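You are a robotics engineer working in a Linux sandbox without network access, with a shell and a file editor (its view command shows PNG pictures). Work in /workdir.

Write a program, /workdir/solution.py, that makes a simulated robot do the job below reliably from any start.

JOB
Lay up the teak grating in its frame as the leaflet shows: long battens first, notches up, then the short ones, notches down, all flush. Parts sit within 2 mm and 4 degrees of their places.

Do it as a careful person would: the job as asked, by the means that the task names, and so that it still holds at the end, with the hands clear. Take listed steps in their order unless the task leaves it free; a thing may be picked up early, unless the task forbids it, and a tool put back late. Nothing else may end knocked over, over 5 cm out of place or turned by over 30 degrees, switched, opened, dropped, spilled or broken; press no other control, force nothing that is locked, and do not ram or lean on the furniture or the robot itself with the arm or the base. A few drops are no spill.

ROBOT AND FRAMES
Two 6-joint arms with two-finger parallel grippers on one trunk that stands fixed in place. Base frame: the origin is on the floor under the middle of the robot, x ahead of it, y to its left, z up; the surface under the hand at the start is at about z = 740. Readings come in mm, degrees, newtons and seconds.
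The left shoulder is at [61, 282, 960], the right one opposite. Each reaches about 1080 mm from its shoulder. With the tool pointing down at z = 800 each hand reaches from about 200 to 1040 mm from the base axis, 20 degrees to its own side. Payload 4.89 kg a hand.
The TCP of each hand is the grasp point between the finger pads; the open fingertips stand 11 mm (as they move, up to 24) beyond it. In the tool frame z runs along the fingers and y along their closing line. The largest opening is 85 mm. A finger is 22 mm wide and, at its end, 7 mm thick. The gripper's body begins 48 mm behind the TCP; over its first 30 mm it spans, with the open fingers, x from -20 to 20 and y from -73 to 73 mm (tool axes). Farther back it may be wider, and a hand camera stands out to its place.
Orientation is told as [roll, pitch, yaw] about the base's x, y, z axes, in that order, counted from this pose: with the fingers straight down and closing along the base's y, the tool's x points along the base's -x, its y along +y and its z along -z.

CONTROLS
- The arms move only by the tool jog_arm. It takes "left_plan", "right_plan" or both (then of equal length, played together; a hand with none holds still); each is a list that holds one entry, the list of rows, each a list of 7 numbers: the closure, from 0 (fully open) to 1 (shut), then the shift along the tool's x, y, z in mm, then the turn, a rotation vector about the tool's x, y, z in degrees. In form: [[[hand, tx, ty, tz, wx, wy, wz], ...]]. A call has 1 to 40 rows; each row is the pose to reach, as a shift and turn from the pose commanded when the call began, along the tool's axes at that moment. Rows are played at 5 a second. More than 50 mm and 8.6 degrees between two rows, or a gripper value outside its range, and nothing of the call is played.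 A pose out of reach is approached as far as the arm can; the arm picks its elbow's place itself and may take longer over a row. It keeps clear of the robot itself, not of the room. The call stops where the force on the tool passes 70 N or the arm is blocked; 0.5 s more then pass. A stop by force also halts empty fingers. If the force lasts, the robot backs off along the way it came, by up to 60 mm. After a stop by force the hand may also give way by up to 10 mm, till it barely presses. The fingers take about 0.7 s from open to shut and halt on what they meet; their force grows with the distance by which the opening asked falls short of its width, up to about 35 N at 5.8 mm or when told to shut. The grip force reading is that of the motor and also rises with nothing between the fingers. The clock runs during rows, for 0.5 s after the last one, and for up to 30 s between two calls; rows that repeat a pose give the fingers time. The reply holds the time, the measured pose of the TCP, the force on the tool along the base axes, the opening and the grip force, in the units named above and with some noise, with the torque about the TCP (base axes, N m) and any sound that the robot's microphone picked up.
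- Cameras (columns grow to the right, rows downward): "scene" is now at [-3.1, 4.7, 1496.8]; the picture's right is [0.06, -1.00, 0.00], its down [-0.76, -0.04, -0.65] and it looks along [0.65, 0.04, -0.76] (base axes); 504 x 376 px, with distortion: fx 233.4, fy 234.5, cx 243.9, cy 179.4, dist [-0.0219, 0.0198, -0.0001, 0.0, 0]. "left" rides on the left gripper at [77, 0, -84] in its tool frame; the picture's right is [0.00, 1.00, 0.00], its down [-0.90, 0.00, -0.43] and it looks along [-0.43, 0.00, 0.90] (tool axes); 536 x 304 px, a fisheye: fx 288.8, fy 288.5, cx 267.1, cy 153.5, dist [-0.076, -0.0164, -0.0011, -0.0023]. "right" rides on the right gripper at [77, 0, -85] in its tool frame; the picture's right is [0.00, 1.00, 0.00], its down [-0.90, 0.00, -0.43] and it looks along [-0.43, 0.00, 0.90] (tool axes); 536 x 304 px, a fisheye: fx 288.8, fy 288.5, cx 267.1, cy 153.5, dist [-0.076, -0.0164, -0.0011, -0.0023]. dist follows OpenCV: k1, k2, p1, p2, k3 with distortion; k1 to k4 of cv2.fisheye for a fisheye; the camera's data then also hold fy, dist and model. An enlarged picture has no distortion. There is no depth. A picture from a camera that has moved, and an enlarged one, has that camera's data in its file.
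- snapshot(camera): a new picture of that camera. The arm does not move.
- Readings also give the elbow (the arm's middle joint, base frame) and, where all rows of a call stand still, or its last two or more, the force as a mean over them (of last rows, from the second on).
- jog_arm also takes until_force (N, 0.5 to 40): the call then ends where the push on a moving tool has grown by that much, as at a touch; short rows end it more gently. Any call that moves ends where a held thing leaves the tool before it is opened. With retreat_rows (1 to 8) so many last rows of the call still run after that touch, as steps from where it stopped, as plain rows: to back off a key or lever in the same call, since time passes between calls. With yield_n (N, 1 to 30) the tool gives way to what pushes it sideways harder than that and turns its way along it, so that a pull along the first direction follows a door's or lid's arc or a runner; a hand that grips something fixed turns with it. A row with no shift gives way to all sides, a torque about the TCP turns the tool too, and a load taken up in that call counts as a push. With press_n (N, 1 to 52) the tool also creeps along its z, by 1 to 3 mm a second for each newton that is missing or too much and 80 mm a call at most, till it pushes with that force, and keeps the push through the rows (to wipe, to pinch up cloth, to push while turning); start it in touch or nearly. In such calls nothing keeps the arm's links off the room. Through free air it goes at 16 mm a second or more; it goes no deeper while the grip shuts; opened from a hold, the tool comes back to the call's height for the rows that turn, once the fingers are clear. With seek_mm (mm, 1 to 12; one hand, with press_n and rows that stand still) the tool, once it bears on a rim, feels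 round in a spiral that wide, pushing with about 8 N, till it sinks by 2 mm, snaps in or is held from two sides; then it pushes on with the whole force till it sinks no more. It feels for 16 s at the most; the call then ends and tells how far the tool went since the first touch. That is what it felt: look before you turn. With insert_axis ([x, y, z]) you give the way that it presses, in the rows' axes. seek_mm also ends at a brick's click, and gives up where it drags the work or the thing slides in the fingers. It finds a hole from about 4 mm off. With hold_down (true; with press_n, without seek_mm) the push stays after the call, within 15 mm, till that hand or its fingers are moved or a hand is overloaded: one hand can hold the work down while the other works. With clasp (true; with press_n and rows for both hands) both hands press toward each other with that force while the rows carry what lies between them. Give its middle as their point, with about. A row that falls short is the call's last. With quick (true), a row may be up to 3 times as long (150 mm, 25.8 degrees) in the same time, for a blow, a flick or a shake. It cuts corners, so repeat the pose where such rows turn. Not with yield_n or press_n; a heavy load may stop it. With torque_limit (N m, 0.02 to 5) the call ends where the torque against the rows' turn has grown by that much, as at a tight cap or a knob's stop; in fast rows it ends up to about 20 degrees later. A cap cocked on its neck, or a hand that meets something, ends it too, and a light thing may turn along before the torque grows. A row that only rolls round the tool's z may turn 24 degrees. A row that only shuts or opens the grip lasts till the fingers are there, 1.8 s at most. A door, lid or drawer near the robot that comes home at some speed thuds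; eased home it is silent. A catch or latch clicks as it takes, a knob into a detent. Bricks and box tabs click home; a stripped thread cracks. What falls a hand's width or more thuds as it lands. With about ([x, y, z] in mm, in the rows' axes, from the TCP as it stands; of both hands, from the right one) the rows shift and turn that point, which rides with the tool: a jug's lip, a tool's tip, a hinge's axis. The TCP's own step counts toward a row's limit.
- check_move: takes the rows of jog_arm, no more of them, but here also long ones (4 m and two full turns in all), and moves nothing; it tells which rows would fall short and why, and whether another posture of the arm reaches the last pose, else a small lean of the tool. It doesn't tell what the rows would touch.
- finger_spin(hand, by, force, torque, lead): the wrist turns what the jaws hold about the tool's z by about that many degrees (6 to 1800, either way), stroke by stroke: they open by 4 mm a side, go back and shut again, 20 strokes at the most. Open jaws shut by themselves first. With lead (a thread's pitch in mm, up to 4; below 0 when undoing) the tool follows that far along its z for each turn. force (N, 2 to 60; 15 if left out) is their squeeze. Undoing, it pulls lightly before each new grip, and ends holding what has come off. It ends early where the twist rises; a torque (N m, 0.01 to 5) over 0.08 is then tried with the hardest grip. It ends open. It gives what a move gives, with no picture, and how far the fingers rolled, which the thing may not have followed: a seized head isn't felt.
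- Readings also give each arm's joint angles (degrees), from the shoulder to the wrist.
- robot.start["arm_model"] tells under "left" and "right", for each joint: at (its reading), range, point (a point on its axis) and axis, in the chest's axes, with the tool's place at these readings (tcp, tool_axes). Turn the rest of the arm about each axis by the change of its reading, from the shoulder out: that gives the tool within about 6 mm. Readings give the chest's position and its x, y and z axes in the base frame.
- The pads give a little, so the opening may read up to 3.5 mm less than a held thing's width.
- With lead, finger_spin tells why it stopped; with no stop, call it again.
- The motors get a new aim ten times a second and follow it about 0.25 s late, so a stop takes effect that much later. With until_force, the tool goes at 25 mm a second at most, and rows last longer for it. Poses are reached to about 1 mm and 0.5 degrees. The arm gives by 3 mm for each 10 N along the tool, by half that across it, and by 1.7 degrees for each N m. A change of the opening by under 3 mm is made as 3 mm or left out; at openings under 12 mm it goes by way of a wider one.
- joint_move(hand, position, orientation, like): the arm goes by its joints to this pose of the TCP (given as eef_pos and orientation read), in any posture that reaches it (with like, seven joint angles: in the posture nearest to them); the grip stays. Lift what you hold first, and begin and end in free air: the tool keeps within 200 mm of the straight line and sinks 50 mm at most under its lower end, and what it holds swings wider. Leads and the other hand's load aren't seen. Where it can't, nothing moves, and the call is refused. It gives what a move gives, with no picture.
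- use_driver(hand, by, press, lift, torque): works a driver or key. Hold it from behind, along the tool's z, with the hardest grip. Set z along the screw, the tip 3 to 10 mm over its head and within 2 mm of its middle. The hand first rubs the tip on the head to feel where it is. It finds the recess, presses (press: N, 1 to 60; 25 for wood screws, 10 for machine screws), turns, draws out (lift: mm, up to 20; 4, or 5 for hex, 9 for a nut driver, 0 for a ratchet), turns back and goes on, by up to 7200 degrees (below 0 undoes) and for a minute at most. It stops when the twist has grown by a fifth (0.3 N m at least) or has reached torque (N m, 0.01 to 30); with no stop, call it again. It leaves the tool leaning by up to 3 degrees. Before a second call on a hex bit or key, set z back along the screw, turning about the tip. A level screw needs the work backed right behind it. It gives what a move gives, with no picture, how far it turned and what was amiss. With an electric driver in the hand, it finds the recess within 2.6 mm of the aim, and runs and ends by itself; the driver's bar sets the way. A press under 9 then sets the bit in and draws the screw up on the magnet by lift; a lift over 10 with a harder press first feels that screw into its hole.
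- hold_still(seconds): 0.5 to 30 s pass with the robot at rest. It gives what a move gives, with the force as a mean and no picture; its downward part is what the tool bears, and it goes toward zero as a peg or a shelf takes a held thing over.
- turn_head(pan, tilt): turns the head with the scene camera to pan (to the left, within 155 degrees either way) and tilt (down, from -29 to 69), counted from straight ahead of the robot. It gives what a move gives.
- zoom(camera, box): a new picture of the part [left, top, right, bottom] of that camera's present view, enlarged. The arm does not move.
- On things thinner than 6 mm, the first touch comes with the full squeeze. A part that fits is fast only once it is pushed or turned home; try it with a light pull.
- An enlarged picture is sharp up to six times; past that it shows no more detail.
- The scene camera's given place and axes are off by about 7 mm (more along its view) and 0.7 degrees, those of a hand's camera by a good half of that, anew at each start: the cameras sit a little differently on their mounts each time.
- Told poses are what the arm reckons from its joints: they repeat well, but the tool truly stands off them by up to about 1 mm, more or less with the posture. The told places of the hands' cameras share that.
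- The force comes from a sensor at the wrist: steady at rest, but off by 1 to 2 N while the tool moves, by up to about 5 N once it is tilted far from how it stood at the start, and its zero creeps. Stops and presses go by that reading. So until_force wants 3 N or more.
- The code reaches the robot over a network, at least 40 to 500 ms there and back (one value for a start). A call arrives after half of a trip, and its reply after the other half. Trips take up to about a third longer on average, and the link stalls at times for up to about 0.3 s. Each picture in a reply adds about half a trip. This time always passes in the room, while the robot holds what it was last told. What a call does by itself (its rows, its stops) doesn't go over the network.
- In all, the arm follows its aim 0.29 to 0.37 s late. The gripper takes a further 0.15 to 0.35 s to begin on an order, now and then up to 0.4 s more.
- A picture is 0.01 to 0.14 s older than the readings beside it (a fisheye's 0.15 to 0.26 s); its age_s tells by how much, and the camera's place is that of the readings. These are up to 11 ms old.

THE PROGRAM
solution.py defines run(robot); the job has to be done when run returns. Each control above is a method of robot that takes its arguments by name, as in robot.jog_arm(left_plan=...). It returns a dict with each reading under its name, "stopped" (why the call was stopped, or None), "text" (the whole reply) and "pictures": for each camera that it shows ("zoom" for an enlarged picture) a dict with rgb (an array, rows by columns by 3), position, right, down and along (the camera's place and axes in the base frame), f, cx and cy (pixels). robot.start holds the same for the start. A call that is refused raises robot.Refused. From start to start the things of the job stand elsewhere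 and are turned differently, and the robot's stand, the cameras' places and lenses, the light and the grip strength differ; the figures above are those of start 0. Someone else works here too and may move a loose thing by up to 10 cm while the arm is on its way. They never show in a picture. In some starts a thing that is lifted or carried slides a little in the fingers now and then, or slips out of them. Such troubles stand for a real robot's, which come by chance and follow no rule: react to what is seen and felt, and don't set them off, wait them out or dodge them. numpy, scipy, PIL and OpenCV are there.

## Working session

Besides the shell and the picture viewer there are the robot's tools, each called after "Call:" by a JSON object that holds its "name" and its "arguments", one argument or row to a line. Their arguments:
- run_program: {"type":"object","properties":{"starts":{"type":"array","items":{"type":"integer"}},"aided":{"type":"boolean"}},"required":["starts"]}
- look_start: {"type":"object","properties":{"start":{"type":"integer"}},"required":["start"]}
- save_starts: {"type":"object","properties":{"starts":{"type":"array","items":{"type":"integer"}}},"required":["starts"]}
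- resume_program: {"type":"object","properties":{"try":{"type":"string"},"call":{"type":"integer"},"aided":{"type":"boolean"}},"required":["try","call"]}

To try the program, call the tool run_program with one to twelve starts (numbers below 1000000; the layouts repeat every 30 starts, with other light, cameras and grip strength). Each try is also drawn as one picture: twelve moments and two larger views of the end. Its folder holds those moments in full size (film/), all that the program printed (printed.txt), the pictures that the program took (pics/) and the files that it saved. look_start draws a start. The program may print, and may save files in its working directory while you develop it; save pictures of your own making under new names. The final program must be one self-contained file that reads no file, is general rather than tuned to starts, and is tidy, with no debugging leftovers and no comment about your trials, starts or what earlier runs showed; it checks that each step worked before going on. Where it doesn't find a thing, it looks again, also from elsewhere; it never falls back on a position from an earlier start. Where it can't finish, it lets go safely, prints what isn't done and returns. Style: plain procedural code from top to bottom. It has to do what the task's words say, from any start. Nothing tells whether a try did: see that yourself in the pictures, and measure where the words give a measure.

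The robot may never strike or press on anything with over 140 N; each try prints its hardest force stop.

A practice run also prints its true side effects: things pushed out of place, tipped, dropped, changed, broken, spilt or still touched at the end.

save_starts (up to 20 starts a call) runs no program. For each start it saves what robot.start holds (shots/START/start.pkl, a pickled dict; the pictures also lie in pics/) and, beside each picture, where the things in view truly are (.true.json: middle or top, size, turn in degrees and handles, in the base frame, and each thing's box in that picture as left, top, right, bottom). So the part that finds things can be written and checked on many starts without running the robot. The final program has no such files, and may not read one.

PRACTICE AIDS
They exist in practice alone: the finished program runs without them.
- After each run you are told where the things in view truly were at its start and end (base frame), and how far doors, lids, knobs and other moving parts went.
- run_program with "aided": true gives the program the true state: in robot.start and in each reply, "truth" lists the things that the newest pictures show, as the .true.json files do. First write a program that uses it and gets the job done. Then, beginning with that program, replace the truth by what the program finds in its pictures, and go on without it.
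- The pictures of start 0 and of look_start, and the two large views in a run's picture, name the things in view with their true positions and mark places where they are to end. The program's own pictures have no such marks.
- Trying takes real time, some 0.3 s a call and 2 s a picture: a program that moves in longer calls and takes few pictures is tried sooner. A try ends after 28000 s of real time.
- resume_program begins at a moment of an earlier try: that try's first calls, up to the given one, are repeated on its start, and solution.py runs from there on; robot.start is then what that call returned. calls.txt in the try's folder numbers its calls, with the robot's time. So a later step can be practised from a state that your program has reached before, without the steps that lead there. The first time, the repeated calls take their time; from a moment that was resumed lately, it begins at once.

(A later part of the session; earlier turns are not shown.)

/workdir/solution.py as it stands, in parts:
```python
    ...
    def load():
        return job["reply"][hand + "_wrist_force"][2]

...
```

Call:
{"name": "run_program", "arguments": {
  "starts": [166,167,168,169,170,172,173,177,179],
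  "aided": false
}}

```text
start 166: the program ran to its end; ended at 566 s after 317 calls; force stops 0; side effects: none; picture: runs/035_start166/film.png
truly, at the start (base frame, mm): grating frame middle [543.0, 129.0, 754.0], turned 0.0 degrees; long batten middle [458.0, 465.0, 748.0], turned 82.0 degrees; long batten middle [513.0, 406.0, 748.0], turned -89.0 degrees; long batten middle [587.0, 409.0, 748.0], turned -92.0 degrees; long batten middle [657.0, 534.0, 748.0], turned -105.0 degrees; short batten middle [473.0, -83.0, 748.0], turned -6.0 degrees; short batten middle [584.0, -169.0, 748.0], turned -1.0 degrees; short batten middle [484.0, -220.0, 748.0], turned -172.0 degrees; short batten middle [533.0, -272.0, 748.0], turned 2.0 degrees; short batten middle [534.0, -390.0, 748.0], turned -132.0 degrees; leaflet middle [829.0, -226.0, 873.0], turned -98.0 degrees; leaflet middle [821.0, 400.0, 873.0], turned 90.0 degrees
truly, at the end (base frame, mm): grating frame middle [544.0, 129.0, 754.0], turned 0.0 degrees; long batten middle [544.0, 149.0, 757.0], turned 180.0 degrees; long batten middle [543.0, 69.0, 757.0], turned 0.0 degrees; long batten middle [543.0, 109.0, 757.0], turned 0.0 degrees; long batten middle [544.0, 189.0, 757.0], turned 0.0 degrees; short batten middle [464.0, 130.0, 757.0], turned 90.0 degrees; short batten middle [504.0, 130.0, 757.0], turned 90.0 degrees; short batten middle [544.0, 129.0, 757.0], turned -90.0 degrees; short batten middle [584.0, 129.0, 757.0], turned 90.0 degrees; short batten middle [623.0, 129.0, 757.0], turned -90.0 degrees; leaflet middle [829.0, -226.0, 873.0], turned -98.0 degrees

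start 167: the program ran to its end; ended at 661 s after 340 calls; force stops 0; side effects: none; picture: runs/035_start167/film.png
truly, at the start (base frame, mm): grating frame middle [555.0, 100.0, 754.0], turned -90.0 degrees; long batten middle [450.0, 438.0, 748.0], turned -101.0 degrees; long batten middle [542.0, 424.0, 748.0], turned -99.0 degrees; long batten middle [597.0, 459.0, 748.0], turned -92.0 degrees; long batten middle [670.0, 414.0, 748.0], turned -99.0 degrees; short batten middle [570.0, -91.0, 748.0], turned -1.0 degrees; short batten middle [576.0, -163.0, 748.0], turned -4.0 degrees; short batten middle [548.0, -219.0, 748.0], turned 0.0 degrees; short batten middle [481.0, -288.0, 748.0], turned 0.0 degrees; short batten middle [602.0, -396.0, 748.0], turned 49.0 degrees; leaflet middle [821.0, 400.0, 873.0], turned 90.0 degrees; leaflet middle [823.0, -288.0, 873.0], turned -93.0 degrees; winch handle middle [975.0, 411.0, 797.0], turned 90.0 degrees
truly, at the end (base frame, mm): grating frame middle [557.0, 100.0, 754.0], turned -90.0 degrees; long batten middle [617.0, 100.0, 757.0], turned -90.0 degrees; long batten middle [497.0, 99.0, 757.0], turned -90.0 degrees; long batten middle [577.0, 99.0, 757.0], turned -90.0 degrees; long batten middle [537.0, 99.0, 757.0], turned -90.0 degrees; short batten middle [557.0, 179.0, 757.0], turned 0.0 degrees; short batten middle [557.0, 139.0, 757.0], turned 0.0 degrees; short batten middle [557.0, 99.0, 757.0], turned 0.0 degrees; short batten middle [557.0, 59.0, 757.0], turned 0.0 degrees; short batten middle [558.0, 20.0, 757.0], turned 0.0 degrees; leaflet middle [823.0, -288.0, 873.0], turned -93.0 degrees

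start 168: the program ran to its end; ended at 695 s after 314 calls; force stops 0; side effects: none; picture: runs/035_start168/film.png
truly, at the start (base frame, mm): grating frame middle [713.0, 49.0, 754.0], turned -90.0 degrees; long batten middle [592.0, 413.0, 748.0], turned -70.0 degrees; long batten middle [670.0, 401.0, 748.0], turned -92.0 degrees; long batten middle [757.0, 387.0, 748.0], turned -95.0 degrees; long batten middle [833.0, 360.0, 748.0], turned -97.0 degrees; short batten middle [658.0, -151.0, 748.0], turned 172.0 degrees; short batten middle [734.0, -208.0, 748.0], turned -174.0 degrees; short batten middle [724.0, -264.0, 748.0], turned -6.0 degrees; short batten middle [686.0, -326.0, 748.0], turned -11.0 degrees; short batten middle [697.0, -480.0, 748.0], turned -12.0 degrees
truly, at the end (base frame, mm): grating frame middle [715.0, 49.0, 754.0], turned -89.0 degrees; long batten middle [655.0, 48.0, 757.0], turned -89.0 degrees; long batten middle [775.0, 49.0, 757.0], turned -89.0 degrees; long batten middle [735.0, 49.0, 757.0], turned -89.0 degrees; long batten middle [695.0, 48.0, 757.0], turned -89.0 degrees; short batten middle [714.0, 129.0, 757.0], turned -179.0 degrees; short batten middle [714.0, 89.0, 757.0], turned -179.0 degrees; short batten middle [715.0, 49.0, 757.0], turned 1.0 degrees; short batten middle [715.0, 9.0, 757.0], turned 1.0 degrees; short batten middle [716.0, -31.0, 757.0], turned 1.0 degrees; leaflet middle [965.0, -281.0, 873.0], turned -94.0 degrees; leaflet middle [971.0, 350.0, 873.0], turned 90.0 degrees

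start 169: the program ran to its end; ended at 663 s after 310 calls; force stops 0; side effects: none; picture: runs/035_start169/film.png
truly, at the start (base frame, mm): grating frame middle [569.0, 44.0, 754.0], turned -98.0 degrees; long batten middle [515.0, 403.0, 748.0], turned -102.0 degrees; long batten middle [585.0, 351.0, 748.0], turned -85.0 degrees; long batten middle [671.0, 360.0, 748.0], turned -89.0 degrees; long batten middle [729.0, 387.0, 748.0], turned -97.0 degrees; short batten middle [605.0, -155.0, 748.0], turned 4.0 degrees; short batten middle [553.0, -211.0, 748.0], turned 1.0 degrees; short batten middle [658.0, -260.0, 748.0], turned -5.0 degrees; short batten middle [528.0, -330.0, 748.0], turned 17.0 degrees; short batten middle [565.0, -449.0, 748.0], turned -2.0 degrees; leaflet middle [871.0, 350.0, 873.0], turned 90.0 degrees; leaflet middle [887.0, -315.0, 873.0], turned -88.0 degrees
truly, at the end (base frame, mm): grating frame middle [570.0, 44.0, 754.0], turned -97.0 degrees; long batten middle [590.0, 41.0, 757.0], turned -97.0 degrees; long batten middle [511.0, 51.0, 757.0], turned -97.0 degrees; long batten middle [550.0, 46.0, 757.0], turned -97.0 degrees; long batten middle [630.0, 36.0, 757.0], turned -97.0 degrees; short batten middle [580.0, 123.0, 757.0], turned -7.0 degrees; short batten middle [575.0, 83.0, 757.0], turned -7.0 degrees; short batten middle [570.0, 43.0, 757.0], turned -7.0 degrees; short batten middle [565.0, 4.0, 757.0], turned -7.0 degrees; short batten middle [560.0, -36.0, 757.0], turned -7.0 degrees

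start 170: the program ran to its end; ended at 691 s after 309 calls; force stops 0; side effects: none; picture: runs/035_start170/film.png
truly, at the start (base frame, mm): grating frame middle [605.0, 0.0, 754.0], turned -90.0 degrees; long batten middle [469.0, 367.0, 748.0], turned -105.0 degrees; long batten middle [562.0, 324.0, 748.0], turned -95.0 degrees; long batten middle [664.0, 319.0, 748.0], turned 91.0 degrees; long batten middle [745.0, 349.0, 748.0], turned -92.0 degrees; short batten middle [616.0, -214.0, 748.0], turned 8.0 degrees; short batten middle [672.0, -282.0, 748.0], turned 1.0 degrees; short batten middle [642.0, -321.0, 748.0], turned 3.0 degrees; short batten middle [607.0, -364.0, 748.0], turned -1.0 degrees; short batten middle [609.0, -472.0, 748.0], turned -38.0 degrees; leaflet middle [897.0, -348.0, 873.0], turned -89.0 degrees; leaflet middle [871.0, 300.0, 873.0], turned 90.0 degrees
truly, at the end (base frame, mm): grating frame middle [606.0, -1.0, 754.0], turned -90.0 degrees; long batten middle [666.0, -1.0, 757.0], turned -90.0 degrees; long batten middle [586.0, -1.0, 757.0], turned -90.0 degrees; long batten middle [546.0, -1.0, 757.0], turned 90.0 degrees; long batten middle [626.0, -1.0, 757.0], turned -90.0 degrees; short batten middle [607.0, 79.0, 757.0], turned 0.0 degrees; short batten middle [607.0, 39.0, 757.0], turned 0.0 degrees; short batten middle [607.0, -1.0, 757.0], turned 0.0 degrees; short batten middle [607.0, -41.0, 757.0], turned 0.0 degrees; short batten middle [606.0, -81.0, 757.0], turned 0.0 degrees

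start 172: the program ran to its end; ended at 684 s after 341 calls; force stops 0; side effects: none; picture: runs/035_start172/film.png
truly, at the start (base frame, mm): grating frame middle [705.0, 100.0, 754.0], turned -90.0 degrees; long batten middle [601.0, 411.0, 748.0], turned -99.0 degrees; long batten middle [674.0, 449.0, 748.0], turned -82.0 degrees; long batten middle [751.0, 426.0, 748.0], turned -93.0 degrees; long batten middle [817.0, 454.0, 748.0], turned -86.0 degrees; short batten middle [752.0, -105.0, 748.0], turned -172.0 degrees; short batten middle [680.0, -164.0, 748.0], turned 2.0 degrees; short batten middle [766.0, -213.0, 748.0], turned 6.0 degrees; short batten middle [708.0, -277.0, 748.0], turned 0.0 degrees; short batten middle [654.0, -399.0, 748.0], turned 128.0 degrees; leaflet middle [971.0, 400.0, 873.0], turned 90.0 degrees
truly, at the end (base frame, mm): grating frame middle [706.0, 99.0, 754.0], turned -90.0 degrees; long batten middle [646.0, 99.0, 757.0], turned -90.0 degrees; long batten middle [726.0, 99.0, 757.0], turned -90.0 degrees; long batten middle [686.0, 99.0, 757.0], turned -90.0 degrees; long batten middle [766.0, 99.0, 757.0], turned -90.0 degrees; short batten middle [706.0, 179.0, 757.0], turned -180.0 degrees; short batten middle [706.0, 139.0, 757.0], turned 0.0 degrees; short batten middle [706.0, 99.0, 757.0], turned 0.0 degrees; short batten middle [706.0, 59.0, 757.0], turned 0.0 degrees; short batten middle [707.0, 19.0, 757.0], turned -180.0 degrees

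start 173: the program ran to its end; ended at 785 s after 360 calls; force stops 0; side effects: none; picture: runs/035_start173/film.png
truly, at the start (base frame, mm): grating frame middle [547.0, 111.0, 754.0], turned -169.0 degrees; long batten middle [473.0, 504.0, 748.0], turned 79.0 degrees; long batten middle [545.0, 405.0, 748.0], turned -91.0 degrees; long batten middle [588.0, 403.0, 748.0], turned 89.0 degrees; long batten middle [657.0, 492.0, 748.0], turned 99.0 degrees; short batten middle [558.0, -119.0, 748.0], turned -175.0 degrees; short batten middle [574.0, -163.0, 748.0], turned -1.0 degrees; short batten middle [497.0, -214.0, 748.0], turned 2.0 degrees; short batten middle [552.0, -278.0, 748.0], turned -173.0 degrees; short batten middle [548.0, -365.0, 748.0], turned -23.0 degrees; leaflet middle [832.0, -243.0, 873.0], turned -91.0 degrees; leaflet middle [821.0, 400.0, 873.0], turned 90.0 degrees
truly, at the end (base frame, mm): grating frame middle [548.0, 111.0, 754.0], turned -169.0 degrees; long batten middle [537.0, 170.0, 757.0], turned -169.0 degrees; long batten middle [552.0, 91.0, 757.0], turned 11.0 degrees; long batten middle [559.0, 52.0, 757.0], turned -169.0 degrees; long batten middle [544.0, 131.0, 757.0], turned -169.0 degrees; short batten middle [470.0, 96.0, 757.0], turned -79.0 degrees; short batten middle [509.0, 103.0, 757.0], turned 101.0 degrees; short batten middle [548.0, 111.0, 757.0], turned 101.0 degrees; short batten middle [587.0, 118.0, 757.0], turned -79.0 degrees; short batten middle [626.0, 126.0, 757.0], turned 101.0 degrees; leaflet middle [832.0, -243.0, 873.0], turned -91.0 degrees

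start 177: the program ran to its end; ended at 780 s after 405 calls; force stops 0; side effects: none; picture: runs/035_start177/film.png
truly, at the start (base frame, mm): grating frame middle [649.0, 151.0, 754.0], turned -91.0 degrees; long batten middle [513.0, 449.0, 748.0], turned -89.0 degrees; long batten middle [626.0, 458.0, 748.0], turned -96.0 degrees; long batten middle [695.0, 464.0, 748.0], turned -89.0 degrees; long batten middle [773.0, 476.0, 748.0], turned -86.0 degrees; short batten middle [721.0, -55.0, 748.0], turned 5.0 degrees; short batten middle [711.0, -124.0, 748.0], turned -179.0 degrees; short batten middle [660.0, -169.0, 748.0], turned -174.0 degrees; short batten middle [672.0, -243.0, 748.0], turned -4.0 degrees; short batten middle [690.0, -348.0, 748.0], turned -14.0 degrees
truly, at the end (base frame, mm): grating frame middle [650.0, 151.0, 754.0], turned -91.0 degrees; long batten middle [669.0, 151.0, 757.0], turned -91.0 degrees; long batten middle [590.0, 152.0, 757.0], turned -91.0 degrees; long batten middle [629.0, 151.0, 757.0], turned -91.0 degrees; long batten middle [709.0, 150.0, 757.0], turned -91.0 degrees; short batten middle [651.0, 231.0, 757.0], turned -1.0 degrees; short batten middle [650.0, 191.0, 757.0], turned 179.0 degrees; short batten middle [650.0, 151.0, 757.0], turned 179.0 degrees; short batten middle [649.0, 111.0, 757.0], turned -1.0 degrees; short batten middle [648.0, 71.0, 757.0], turned -1.0 degrees

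start 179: the program ran to its end; ended at 567 s after 311 calls; force stops 0; side effects: none; picture: runs/035_start179/film.png
truly, at the start (base frame, mm): grating frame middle [657.0, 151.0, 754.0], turned -89.0 degrees; long batten middle [579.0, 456.0, 748.0], turned -94.0 degrees; long batten middle [644.0, 485.0, 748.0], turned -97.0 degrees; long batten middle [698.0, 512.0, 748.0], turned -88.0 degrees; long batten middle [754.0, 496.0, 748.0], turned -92.0 degrees; short batten middle [572.0, -42.0, 748.0], turned 1.0 degrees; short batten middle [632.0, -88.0, 748.0], turned 6.0 degrees; short batten middle [733.0, -141.0, 748.0], turned 0.0 degrees; short batten middle [655.0, -209.0, 748.0], turned -8.0 degrees; short batten middle [702.0, -358.0, 748.0], turned -18.0 degrees; leaflet middle [921.0, 450.0, 873.0], turned 90.0 degrees; leaflet middle [953.0, -228.0, 873.0], turned -89.0 degrees
truly, at the end (base frame, mm): grating frame middle [658.0, 152.0, 754.0], turned -89.0 degrees; long batten middle [598.0, 150.0, 757.0], turned -89.0 degrees; long batten middle [638.0, 151.0, 757.0], turned -89.0 degrees; long batten middle [678.0, 152.0, 757.0], turned -89.0 degrees; long batten middle [718.0, 153.0, 757.0], turned -89.0 degrees; short batten middle [656.0, 231.0, 757.0], turned 1.0 degrees; short batten middle [657.0, 192.0, 757.0], turned 1.0 degrees; short batten middle [658.0, 152.0, 757.0], turned 1.0 degrees; short batten middle [659.0, 112.0, 757.0], turned 1.0 degrees; short batten middle [660.0, 72.0, 757.0], turned 1.0 degrees
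```

```bash
cd /workdir && cmp solution.py final_v7.py && cmp solution.py runs/035_start179/solution.py && echo intact; cat runs/03[2-5]_*/printed.txt | wc -c
cat > t37.py <<'EOF'
import numpy as np
D={157:((706,-51,-90),[(646,-51,-90),(686,-51,-90),(726,-51,-90),(766,-51,-90)],[(706,29,0),(706,-11,0),(706,-51,0),(706,-91,0),(706,-131,180)]),
158:((707,50,-90),[(647,49,-90),(727,50,-90),(767,50,-90),(687,49,-90)],[(707,129,0),(707,89,0),(707,49,-180),(707,9,0),(708,-30,0)]),
159:((506,49,-90),[(526,49,-90),(446,48,-90),(486,49,-90),(566,49,90)],[(505,129,0),(506,89,-180),(506,49,0),(506,9,0),(506,-31,-180)]),
160:((551,-37,-94),[(491,-33,-94),(571,-39,-94),(531,-36,-94),(611,-42,86)],[(557,42,-4),(554,2,176),(551,-38,-4),(545,-117,-4),(548,-77,-4)]),
161:((630,85,85),[(650,83,85),(610,86,-95),(690,80,-94),(570,89,-95)],[(636,164,175),(633,124,-5),(630,84,-5),(627,45,-5),(624,5,175)]),
162:((656,-1,-90),[(636,-1,90),(716,-1,90),(676,-1,90),(596,-1,-90)],[(656,79,0),(656,39,0),(656,-1,180),(656,-41,0),(656,-81,0)]),
163:((605,50,-90),[(585,49,-90),(625,50,-90),(545,50,-90),(665,50,-90)],[(605,90,-180),(605,130,0),(605,50,0),(606,10,0),(606,-30,-180)]),
164:((507,75,89),[(447,76,89),(527,74,-91),(487,75,-91),(567,73,-91)],[(509,155,-1),(508,115,-1),(507,75,-1),(506,-5,-1),(507,35,179)]),
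165:((706,22,99),[(686,19,99),(765,32,-81),(726,26,99),(647,13,-81)],[(693,101,9),(700,62,9),(706,22,9),(712,-17,9),(719,-56,9)]),
166:((544,129,0),[(544,149,180),(543,69,0),(543,109,0),(544,189,0)],[(464,130,90),(504,130,90),(544,129,-90),(584,129,90),(623,129,-90)]),
167:((557,100,-90),[(617,100,-90),(497,99,-90),(577,99,-90),(537,99,-90)],[(557,179,0),(557,139,0),(557,99,0),(557,59,0),(558,20,0)]),
168:((715,49,-89),[(655,48,-89),(775,49,-89),(735,49,-89),(695,48,-89)],[(714,129,-179),(714,89,-179),(715,49,1),(715,9,1),(716,-31,1)]),
169:((570,44,-97),[(590,41,-97),(511,51,-97),(550,46,-97),(630,36,-97)],[(580,123,-7),(575,83,-7),(570,43,-7),(565,4,-7),(560,-36,-7)]),
170:((606,-1,-90),[(666,-1,-90),(586,-1,-90),(546,-1,90),(626,-1,-90)],[(607,79,0),(607,39,0),(607,-1,0),(607,-41,0),(606,-81,0)]),
172:((706,99,-90),[(646,99,-90),(726,99,-90),(686,99,-90),(766,99,-90)],[(706,179,-180),(706,139,0),(706,99,0),(706,59,0),(707,19,-180)]),
173:((548,111,-169),[(537,170,-169),(552,91,11),(559,52,-169),(544,131,-169)],[(470,96,-79),(509,103,101),(548,111,101),(587,118,-79),(626,126,101)]),
177:((650,151,-91),[(669,151,-91),(590,152,-91),(629,151,-91),(709,150,-91)],[(651,231,-1),(650,191,179),(650,151,179),(649,111,-1),(648,71,-1)]),
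179:((658,152,-89),[(598,150,-89),(638,151,-89),(678,152,-89),(718,153,-89)],[(656,231,1),(657,192,1),(658,152,1),(659,112,1),(660,72,1)])}
for s,(f,L,S) in D.items():
    a=np.radians(f[2]);R=np.array([[np.cos(a),np.sin(a)],[-np.sin(a),np.cos(a)]])
    l=np.array([R@(np.array(b[:2])-f[:2]) for b in L]);l=l[l[:,1].argsort()]-[(0,y) for y in(-60,-20,20,60)]
    h=np.array([R@(np.array(b[:2])-f[:2]) for b in S]);h=h[h[:,0].argsort()]-[(x,0) for x in(-80,-40,0,40,80)]
    ang=max([abs((b[2]-f[2]+90)%180-90) for b in L]+[abs((b[2]-f[2])%180-90) for b in S])
    print(s,'max off %.1f mm'%np.hypot(*np.vstack([l,h]).T).max(),'angle',ang)
EOF
python t37.py
python - <<'EOF'
import glob,json
for r in sorted(glob.glob('/workdir/runs/03[45]_*')):
    P=[p for p in sorted(glob.glob(r+'/pics/*.png')) if not p.split('/')[-1].startswith('000')]
    T=[float(l.split()[1]) for l in open(r+'/calls.txt') if 'snapshot' in l]
    Z=[json.load(open(p[:-4]+'.json'))['position'][2] for p in P]
    code=['O' if z>1185 else 'F' if z>1100 else 'c' if z>980 else 'i' for z in Z]
    starts=[i for i in range(1,len(P)) if code[i]=='O' and code[i-1]!='O']
    again=[(i,round(T[i]-T[i-1])) for i in starts if code[i-1]=='i']
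    print(r[-3:],len(P),''.join(code),'surveys',starts,'again',again)
EOF
```

```text
intact
0
157 max off 0.0 mm angle 0
158 max off 1.0 mm angle 0
159 max off 1.0 mm angle 0
160 max off 1.0 mm angle 0
161 max off 1.3 mm angle 1
162 max off 0.0 mm angle 0
163 max off 1.0 mm angle 0
164 max off 1.0 mm angle 0
165 max off 1.1 mm angle 0
166 max off 1.0 mm angle 0
167 max off 1.0 mm angle 0
168 max off 1.0 mm angle 0
169 max off 1.0 mm angle 0
170 max off 1.0 mm angle 0
172 max off 1.0 mm angle 0
173 max off 0.7 mm angle 0
177 max off 1.1 mm angle 0
179 max off 1.2 mm angle 0
157 49 FccccFccccOOOOiiiiiiiiiiiiFFOOOOiiiiiiiiiiiiiiiFF surveys [10, 28] again []
158 55 FccccFccccOOOOiiOOOOiiiiiiiiiiiiFFOOOOiiiiiiiiiiiiiiiFF surveys [10, 16, 34] again [(16, 6)]
159 63 FccccFccccOOOOiiiiiOOOOiiiiiiiOOOOiiiiiiFFOOOOiiiiiiiiiiiiiiiFF surveys [10, 19, 30, 42] again [(19, 17), (30, 8)]
160 67 FccccFccccOOOOiiiiiiiiiiiiFFOOOOiiiiiiiiiiiOOOOiiiiiOOOOiiOOOOiiiFF surveys [10, 28, 43, 52, 58] again [(43, 20), (52, 19), (58, 22)]
161 54 FccccFccccFccccOOOOiiiiiiiiiiiiFFOOOOiiiiiiiiiiiiiiiFF surveys [15, 33] again []
162 73 FccccFccccOOOOiiOOOOiiiiiOOOOiiOOOOiiOOOOiiiiiiiiiFFOOOOiiiiiiiiiiiiiiiFF surveys [10, 16, 25, 31, 37, 52] again [(16, 7), (25, 18), (31, 16), (37, 16)]
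163 49 FccccFccccOOOOiiiiiiiiiiiiFFOOOOiiiiiiiiiiiiiiiFF surveys [10, 28] again []
164 49 FccccFccccOOOOiiiiiiiiiiiiFFOOOOiiiiiiiiiiiiiiiFF surveys [10, 28] again []
165 61 FccccFccccOOOOiiOOOOiiiiiiiiOOOOiiiiiiFFOOOOiiiiiiiiiiiiiiiFF surveys [10, 16, 28, 40] again [(16, 7), (28, 23)]
166 50 FccccFccccOOOOiiiiiiiiiiiiFFOOOOiiiiiiiiiiiiiiiFFF surveys [10, 28] again []
167 56 FccccFccccOOOOiiiiiiiiOOOOiiiiiiiFFOOOOiiiiiiiiiiiiiiiFF surveys [10, 22, 35] again [(22, 8)]
168 49 FccccFccccOOOOiiiiiiiiiiiiFFOOOOiiiiiiiiiiiiiiiFF surveys [10, 28] again []
169 49 FccccFccccOOOOiiiiiiiiiiiiFFOOOOiiiiiiiiiiiiiiiFF surveys [10, 28] again []
170 49 FccccFccccOOOOiiiiiiiiiiiiFFOOOOiiiiiiiiiiiiiiiFF surveys [10, 28] again []
172 55 FccccFccccOOOOiiiiiiiiiiiiFFOOOOiiiiiiiiiiiOOOOiiiiiiFF surveys [10, 28, 43] again [(43, 20)]
173 61 FccccFccccOOOOiiOOOOiiiiiiiiiiiOOOOiiiFFOOOOiiiiiiiiiiiiiiiFF surveys [10, 16, 31, 40] again [(16, 22), (31, 8)]
177 65 FccccFccccOOOOiiiiiiiiiiiiFFOOOOiiiiiiiiiiiiiiOOOOiiOOOOiiiiiiiFF surveys [10, 28, 46, 52] again [(46, 16), (52, 18)]
179 49 FccccFccccOOOOiiiiiiiiiiiiFFOOOOiiiiiiiiiiiiiiiFF surveys [10, 28] again []
```

```bash
cd /workdir && cat > t38.py <<'EOF'
import sys,glob,cv2,numpy as np
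def pics(r): return [p for p in sorted(glob.glob(r+'/pics/*.png')) if not p.split('/')[-1].startswith('000')]
ims=[]
for a in sys.argv[2:]:
    s,idx=a.split(':'); r=glob.glob(f'runs/03[2-9]_start{s}')[0]; P=pics(r)
    for i in map(int,idx.split(',')):
        im=cv2.resize(cv2.imread(P[i]),None,fx=0.7,fy=0.7,interpolation=cv2.INTER_AREA); cv2.putText(im,f'{s} #{i}',(5,20),0,0.6,(0,255,255),2); ims.append(im)
ims+=[ims[0]*0]*(-len(ims)%4)
cv2.imwrite(sys.argv[1],np.vstack([np.hstack(ims[i:i+4]) for i in range(0,len(ims),4)]))
EOF
python t38.py view/a.png 158:15,19 159:18,22,29,33 160:42,46,51,55,57,61 162:15,19,24,28,30,34,36,40
python t38.py view/b.png 165:15,19,27,31 167:21,25 172:42,46 173:15,19,30,34 177:45,49,51,55 161:0,5 166:48,49
```

```text
(no output)
```

View /workdir/view/a.png

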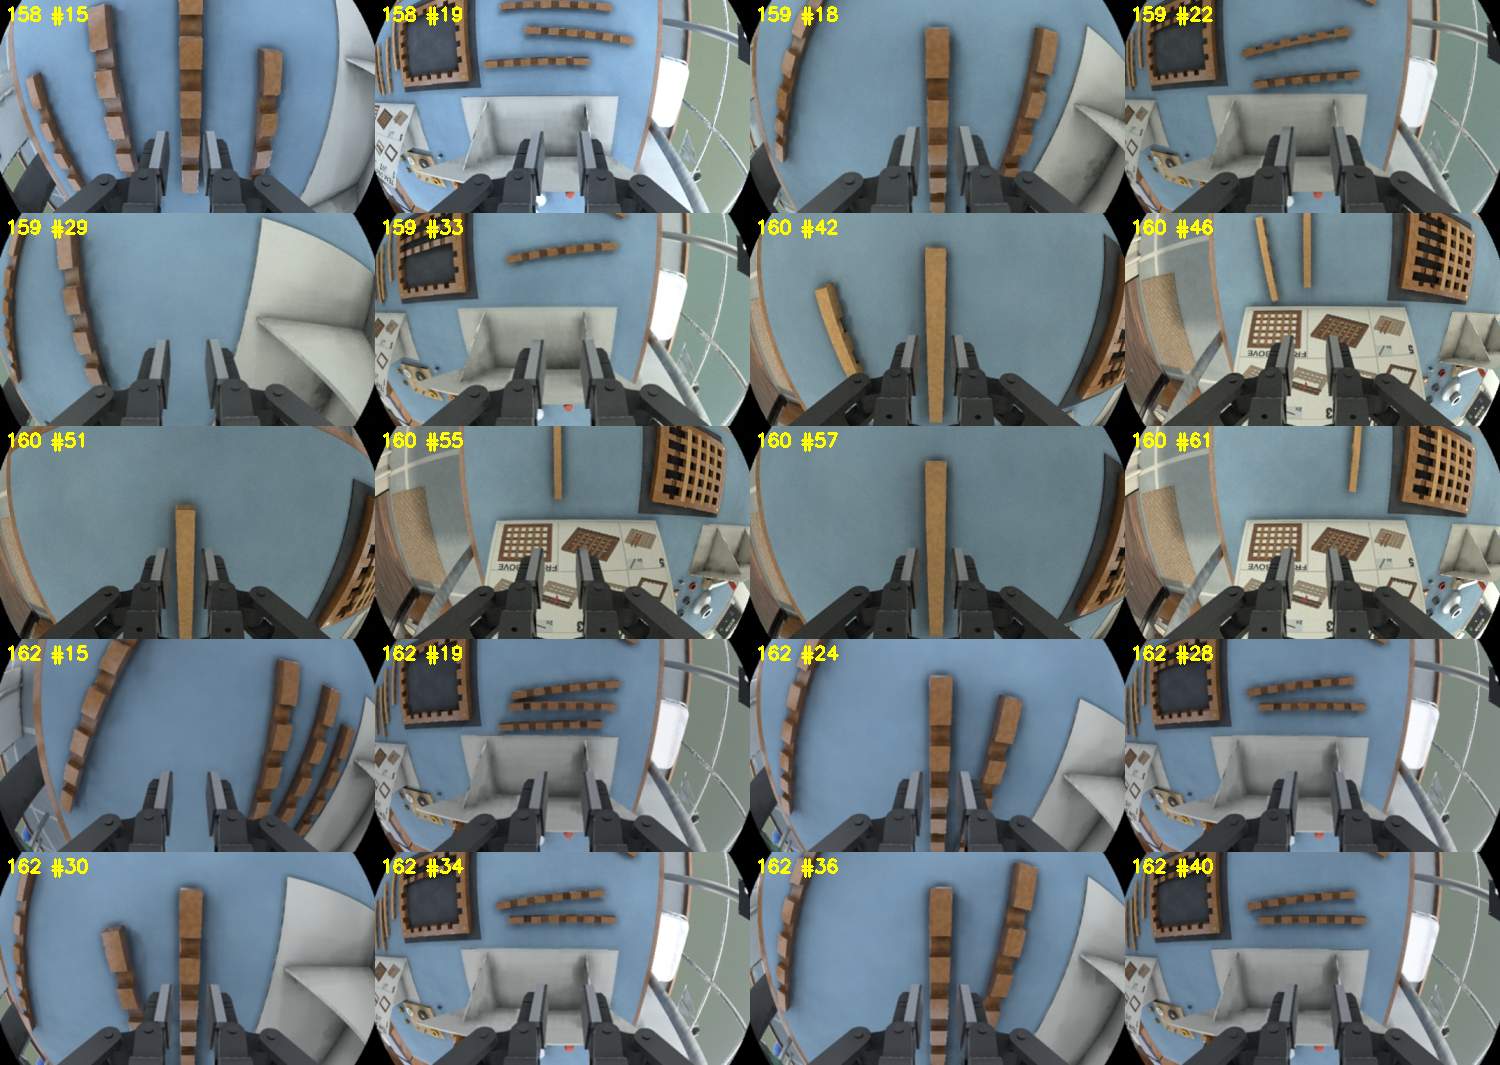

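View /workdir/view/b.png

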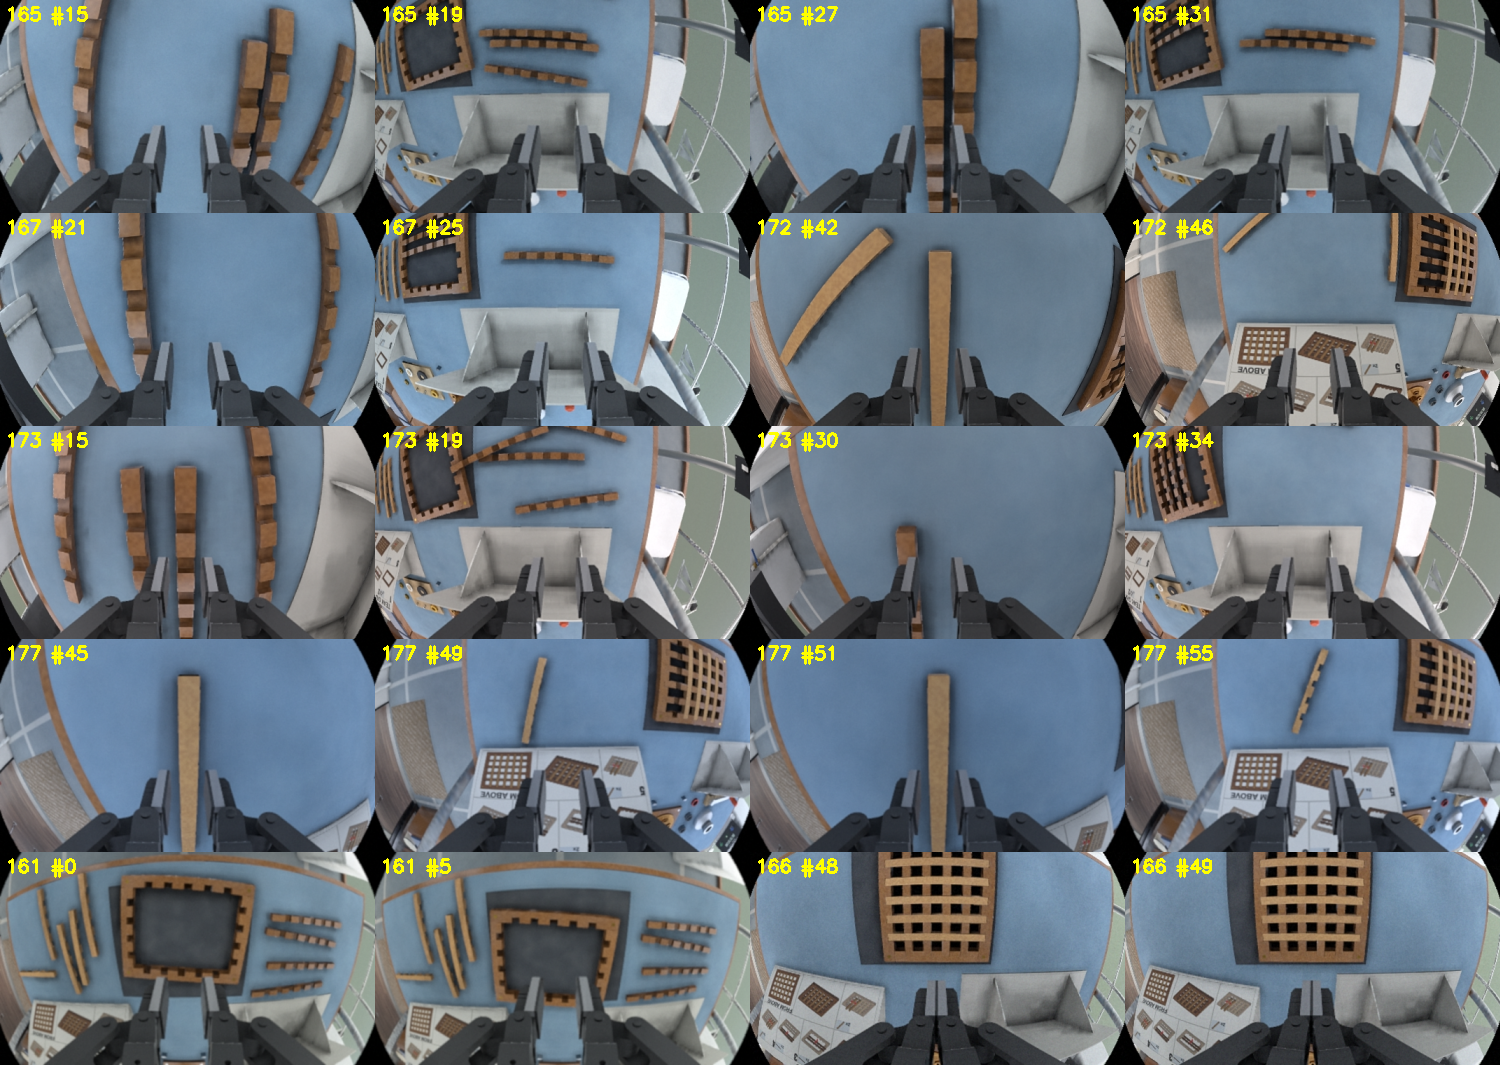

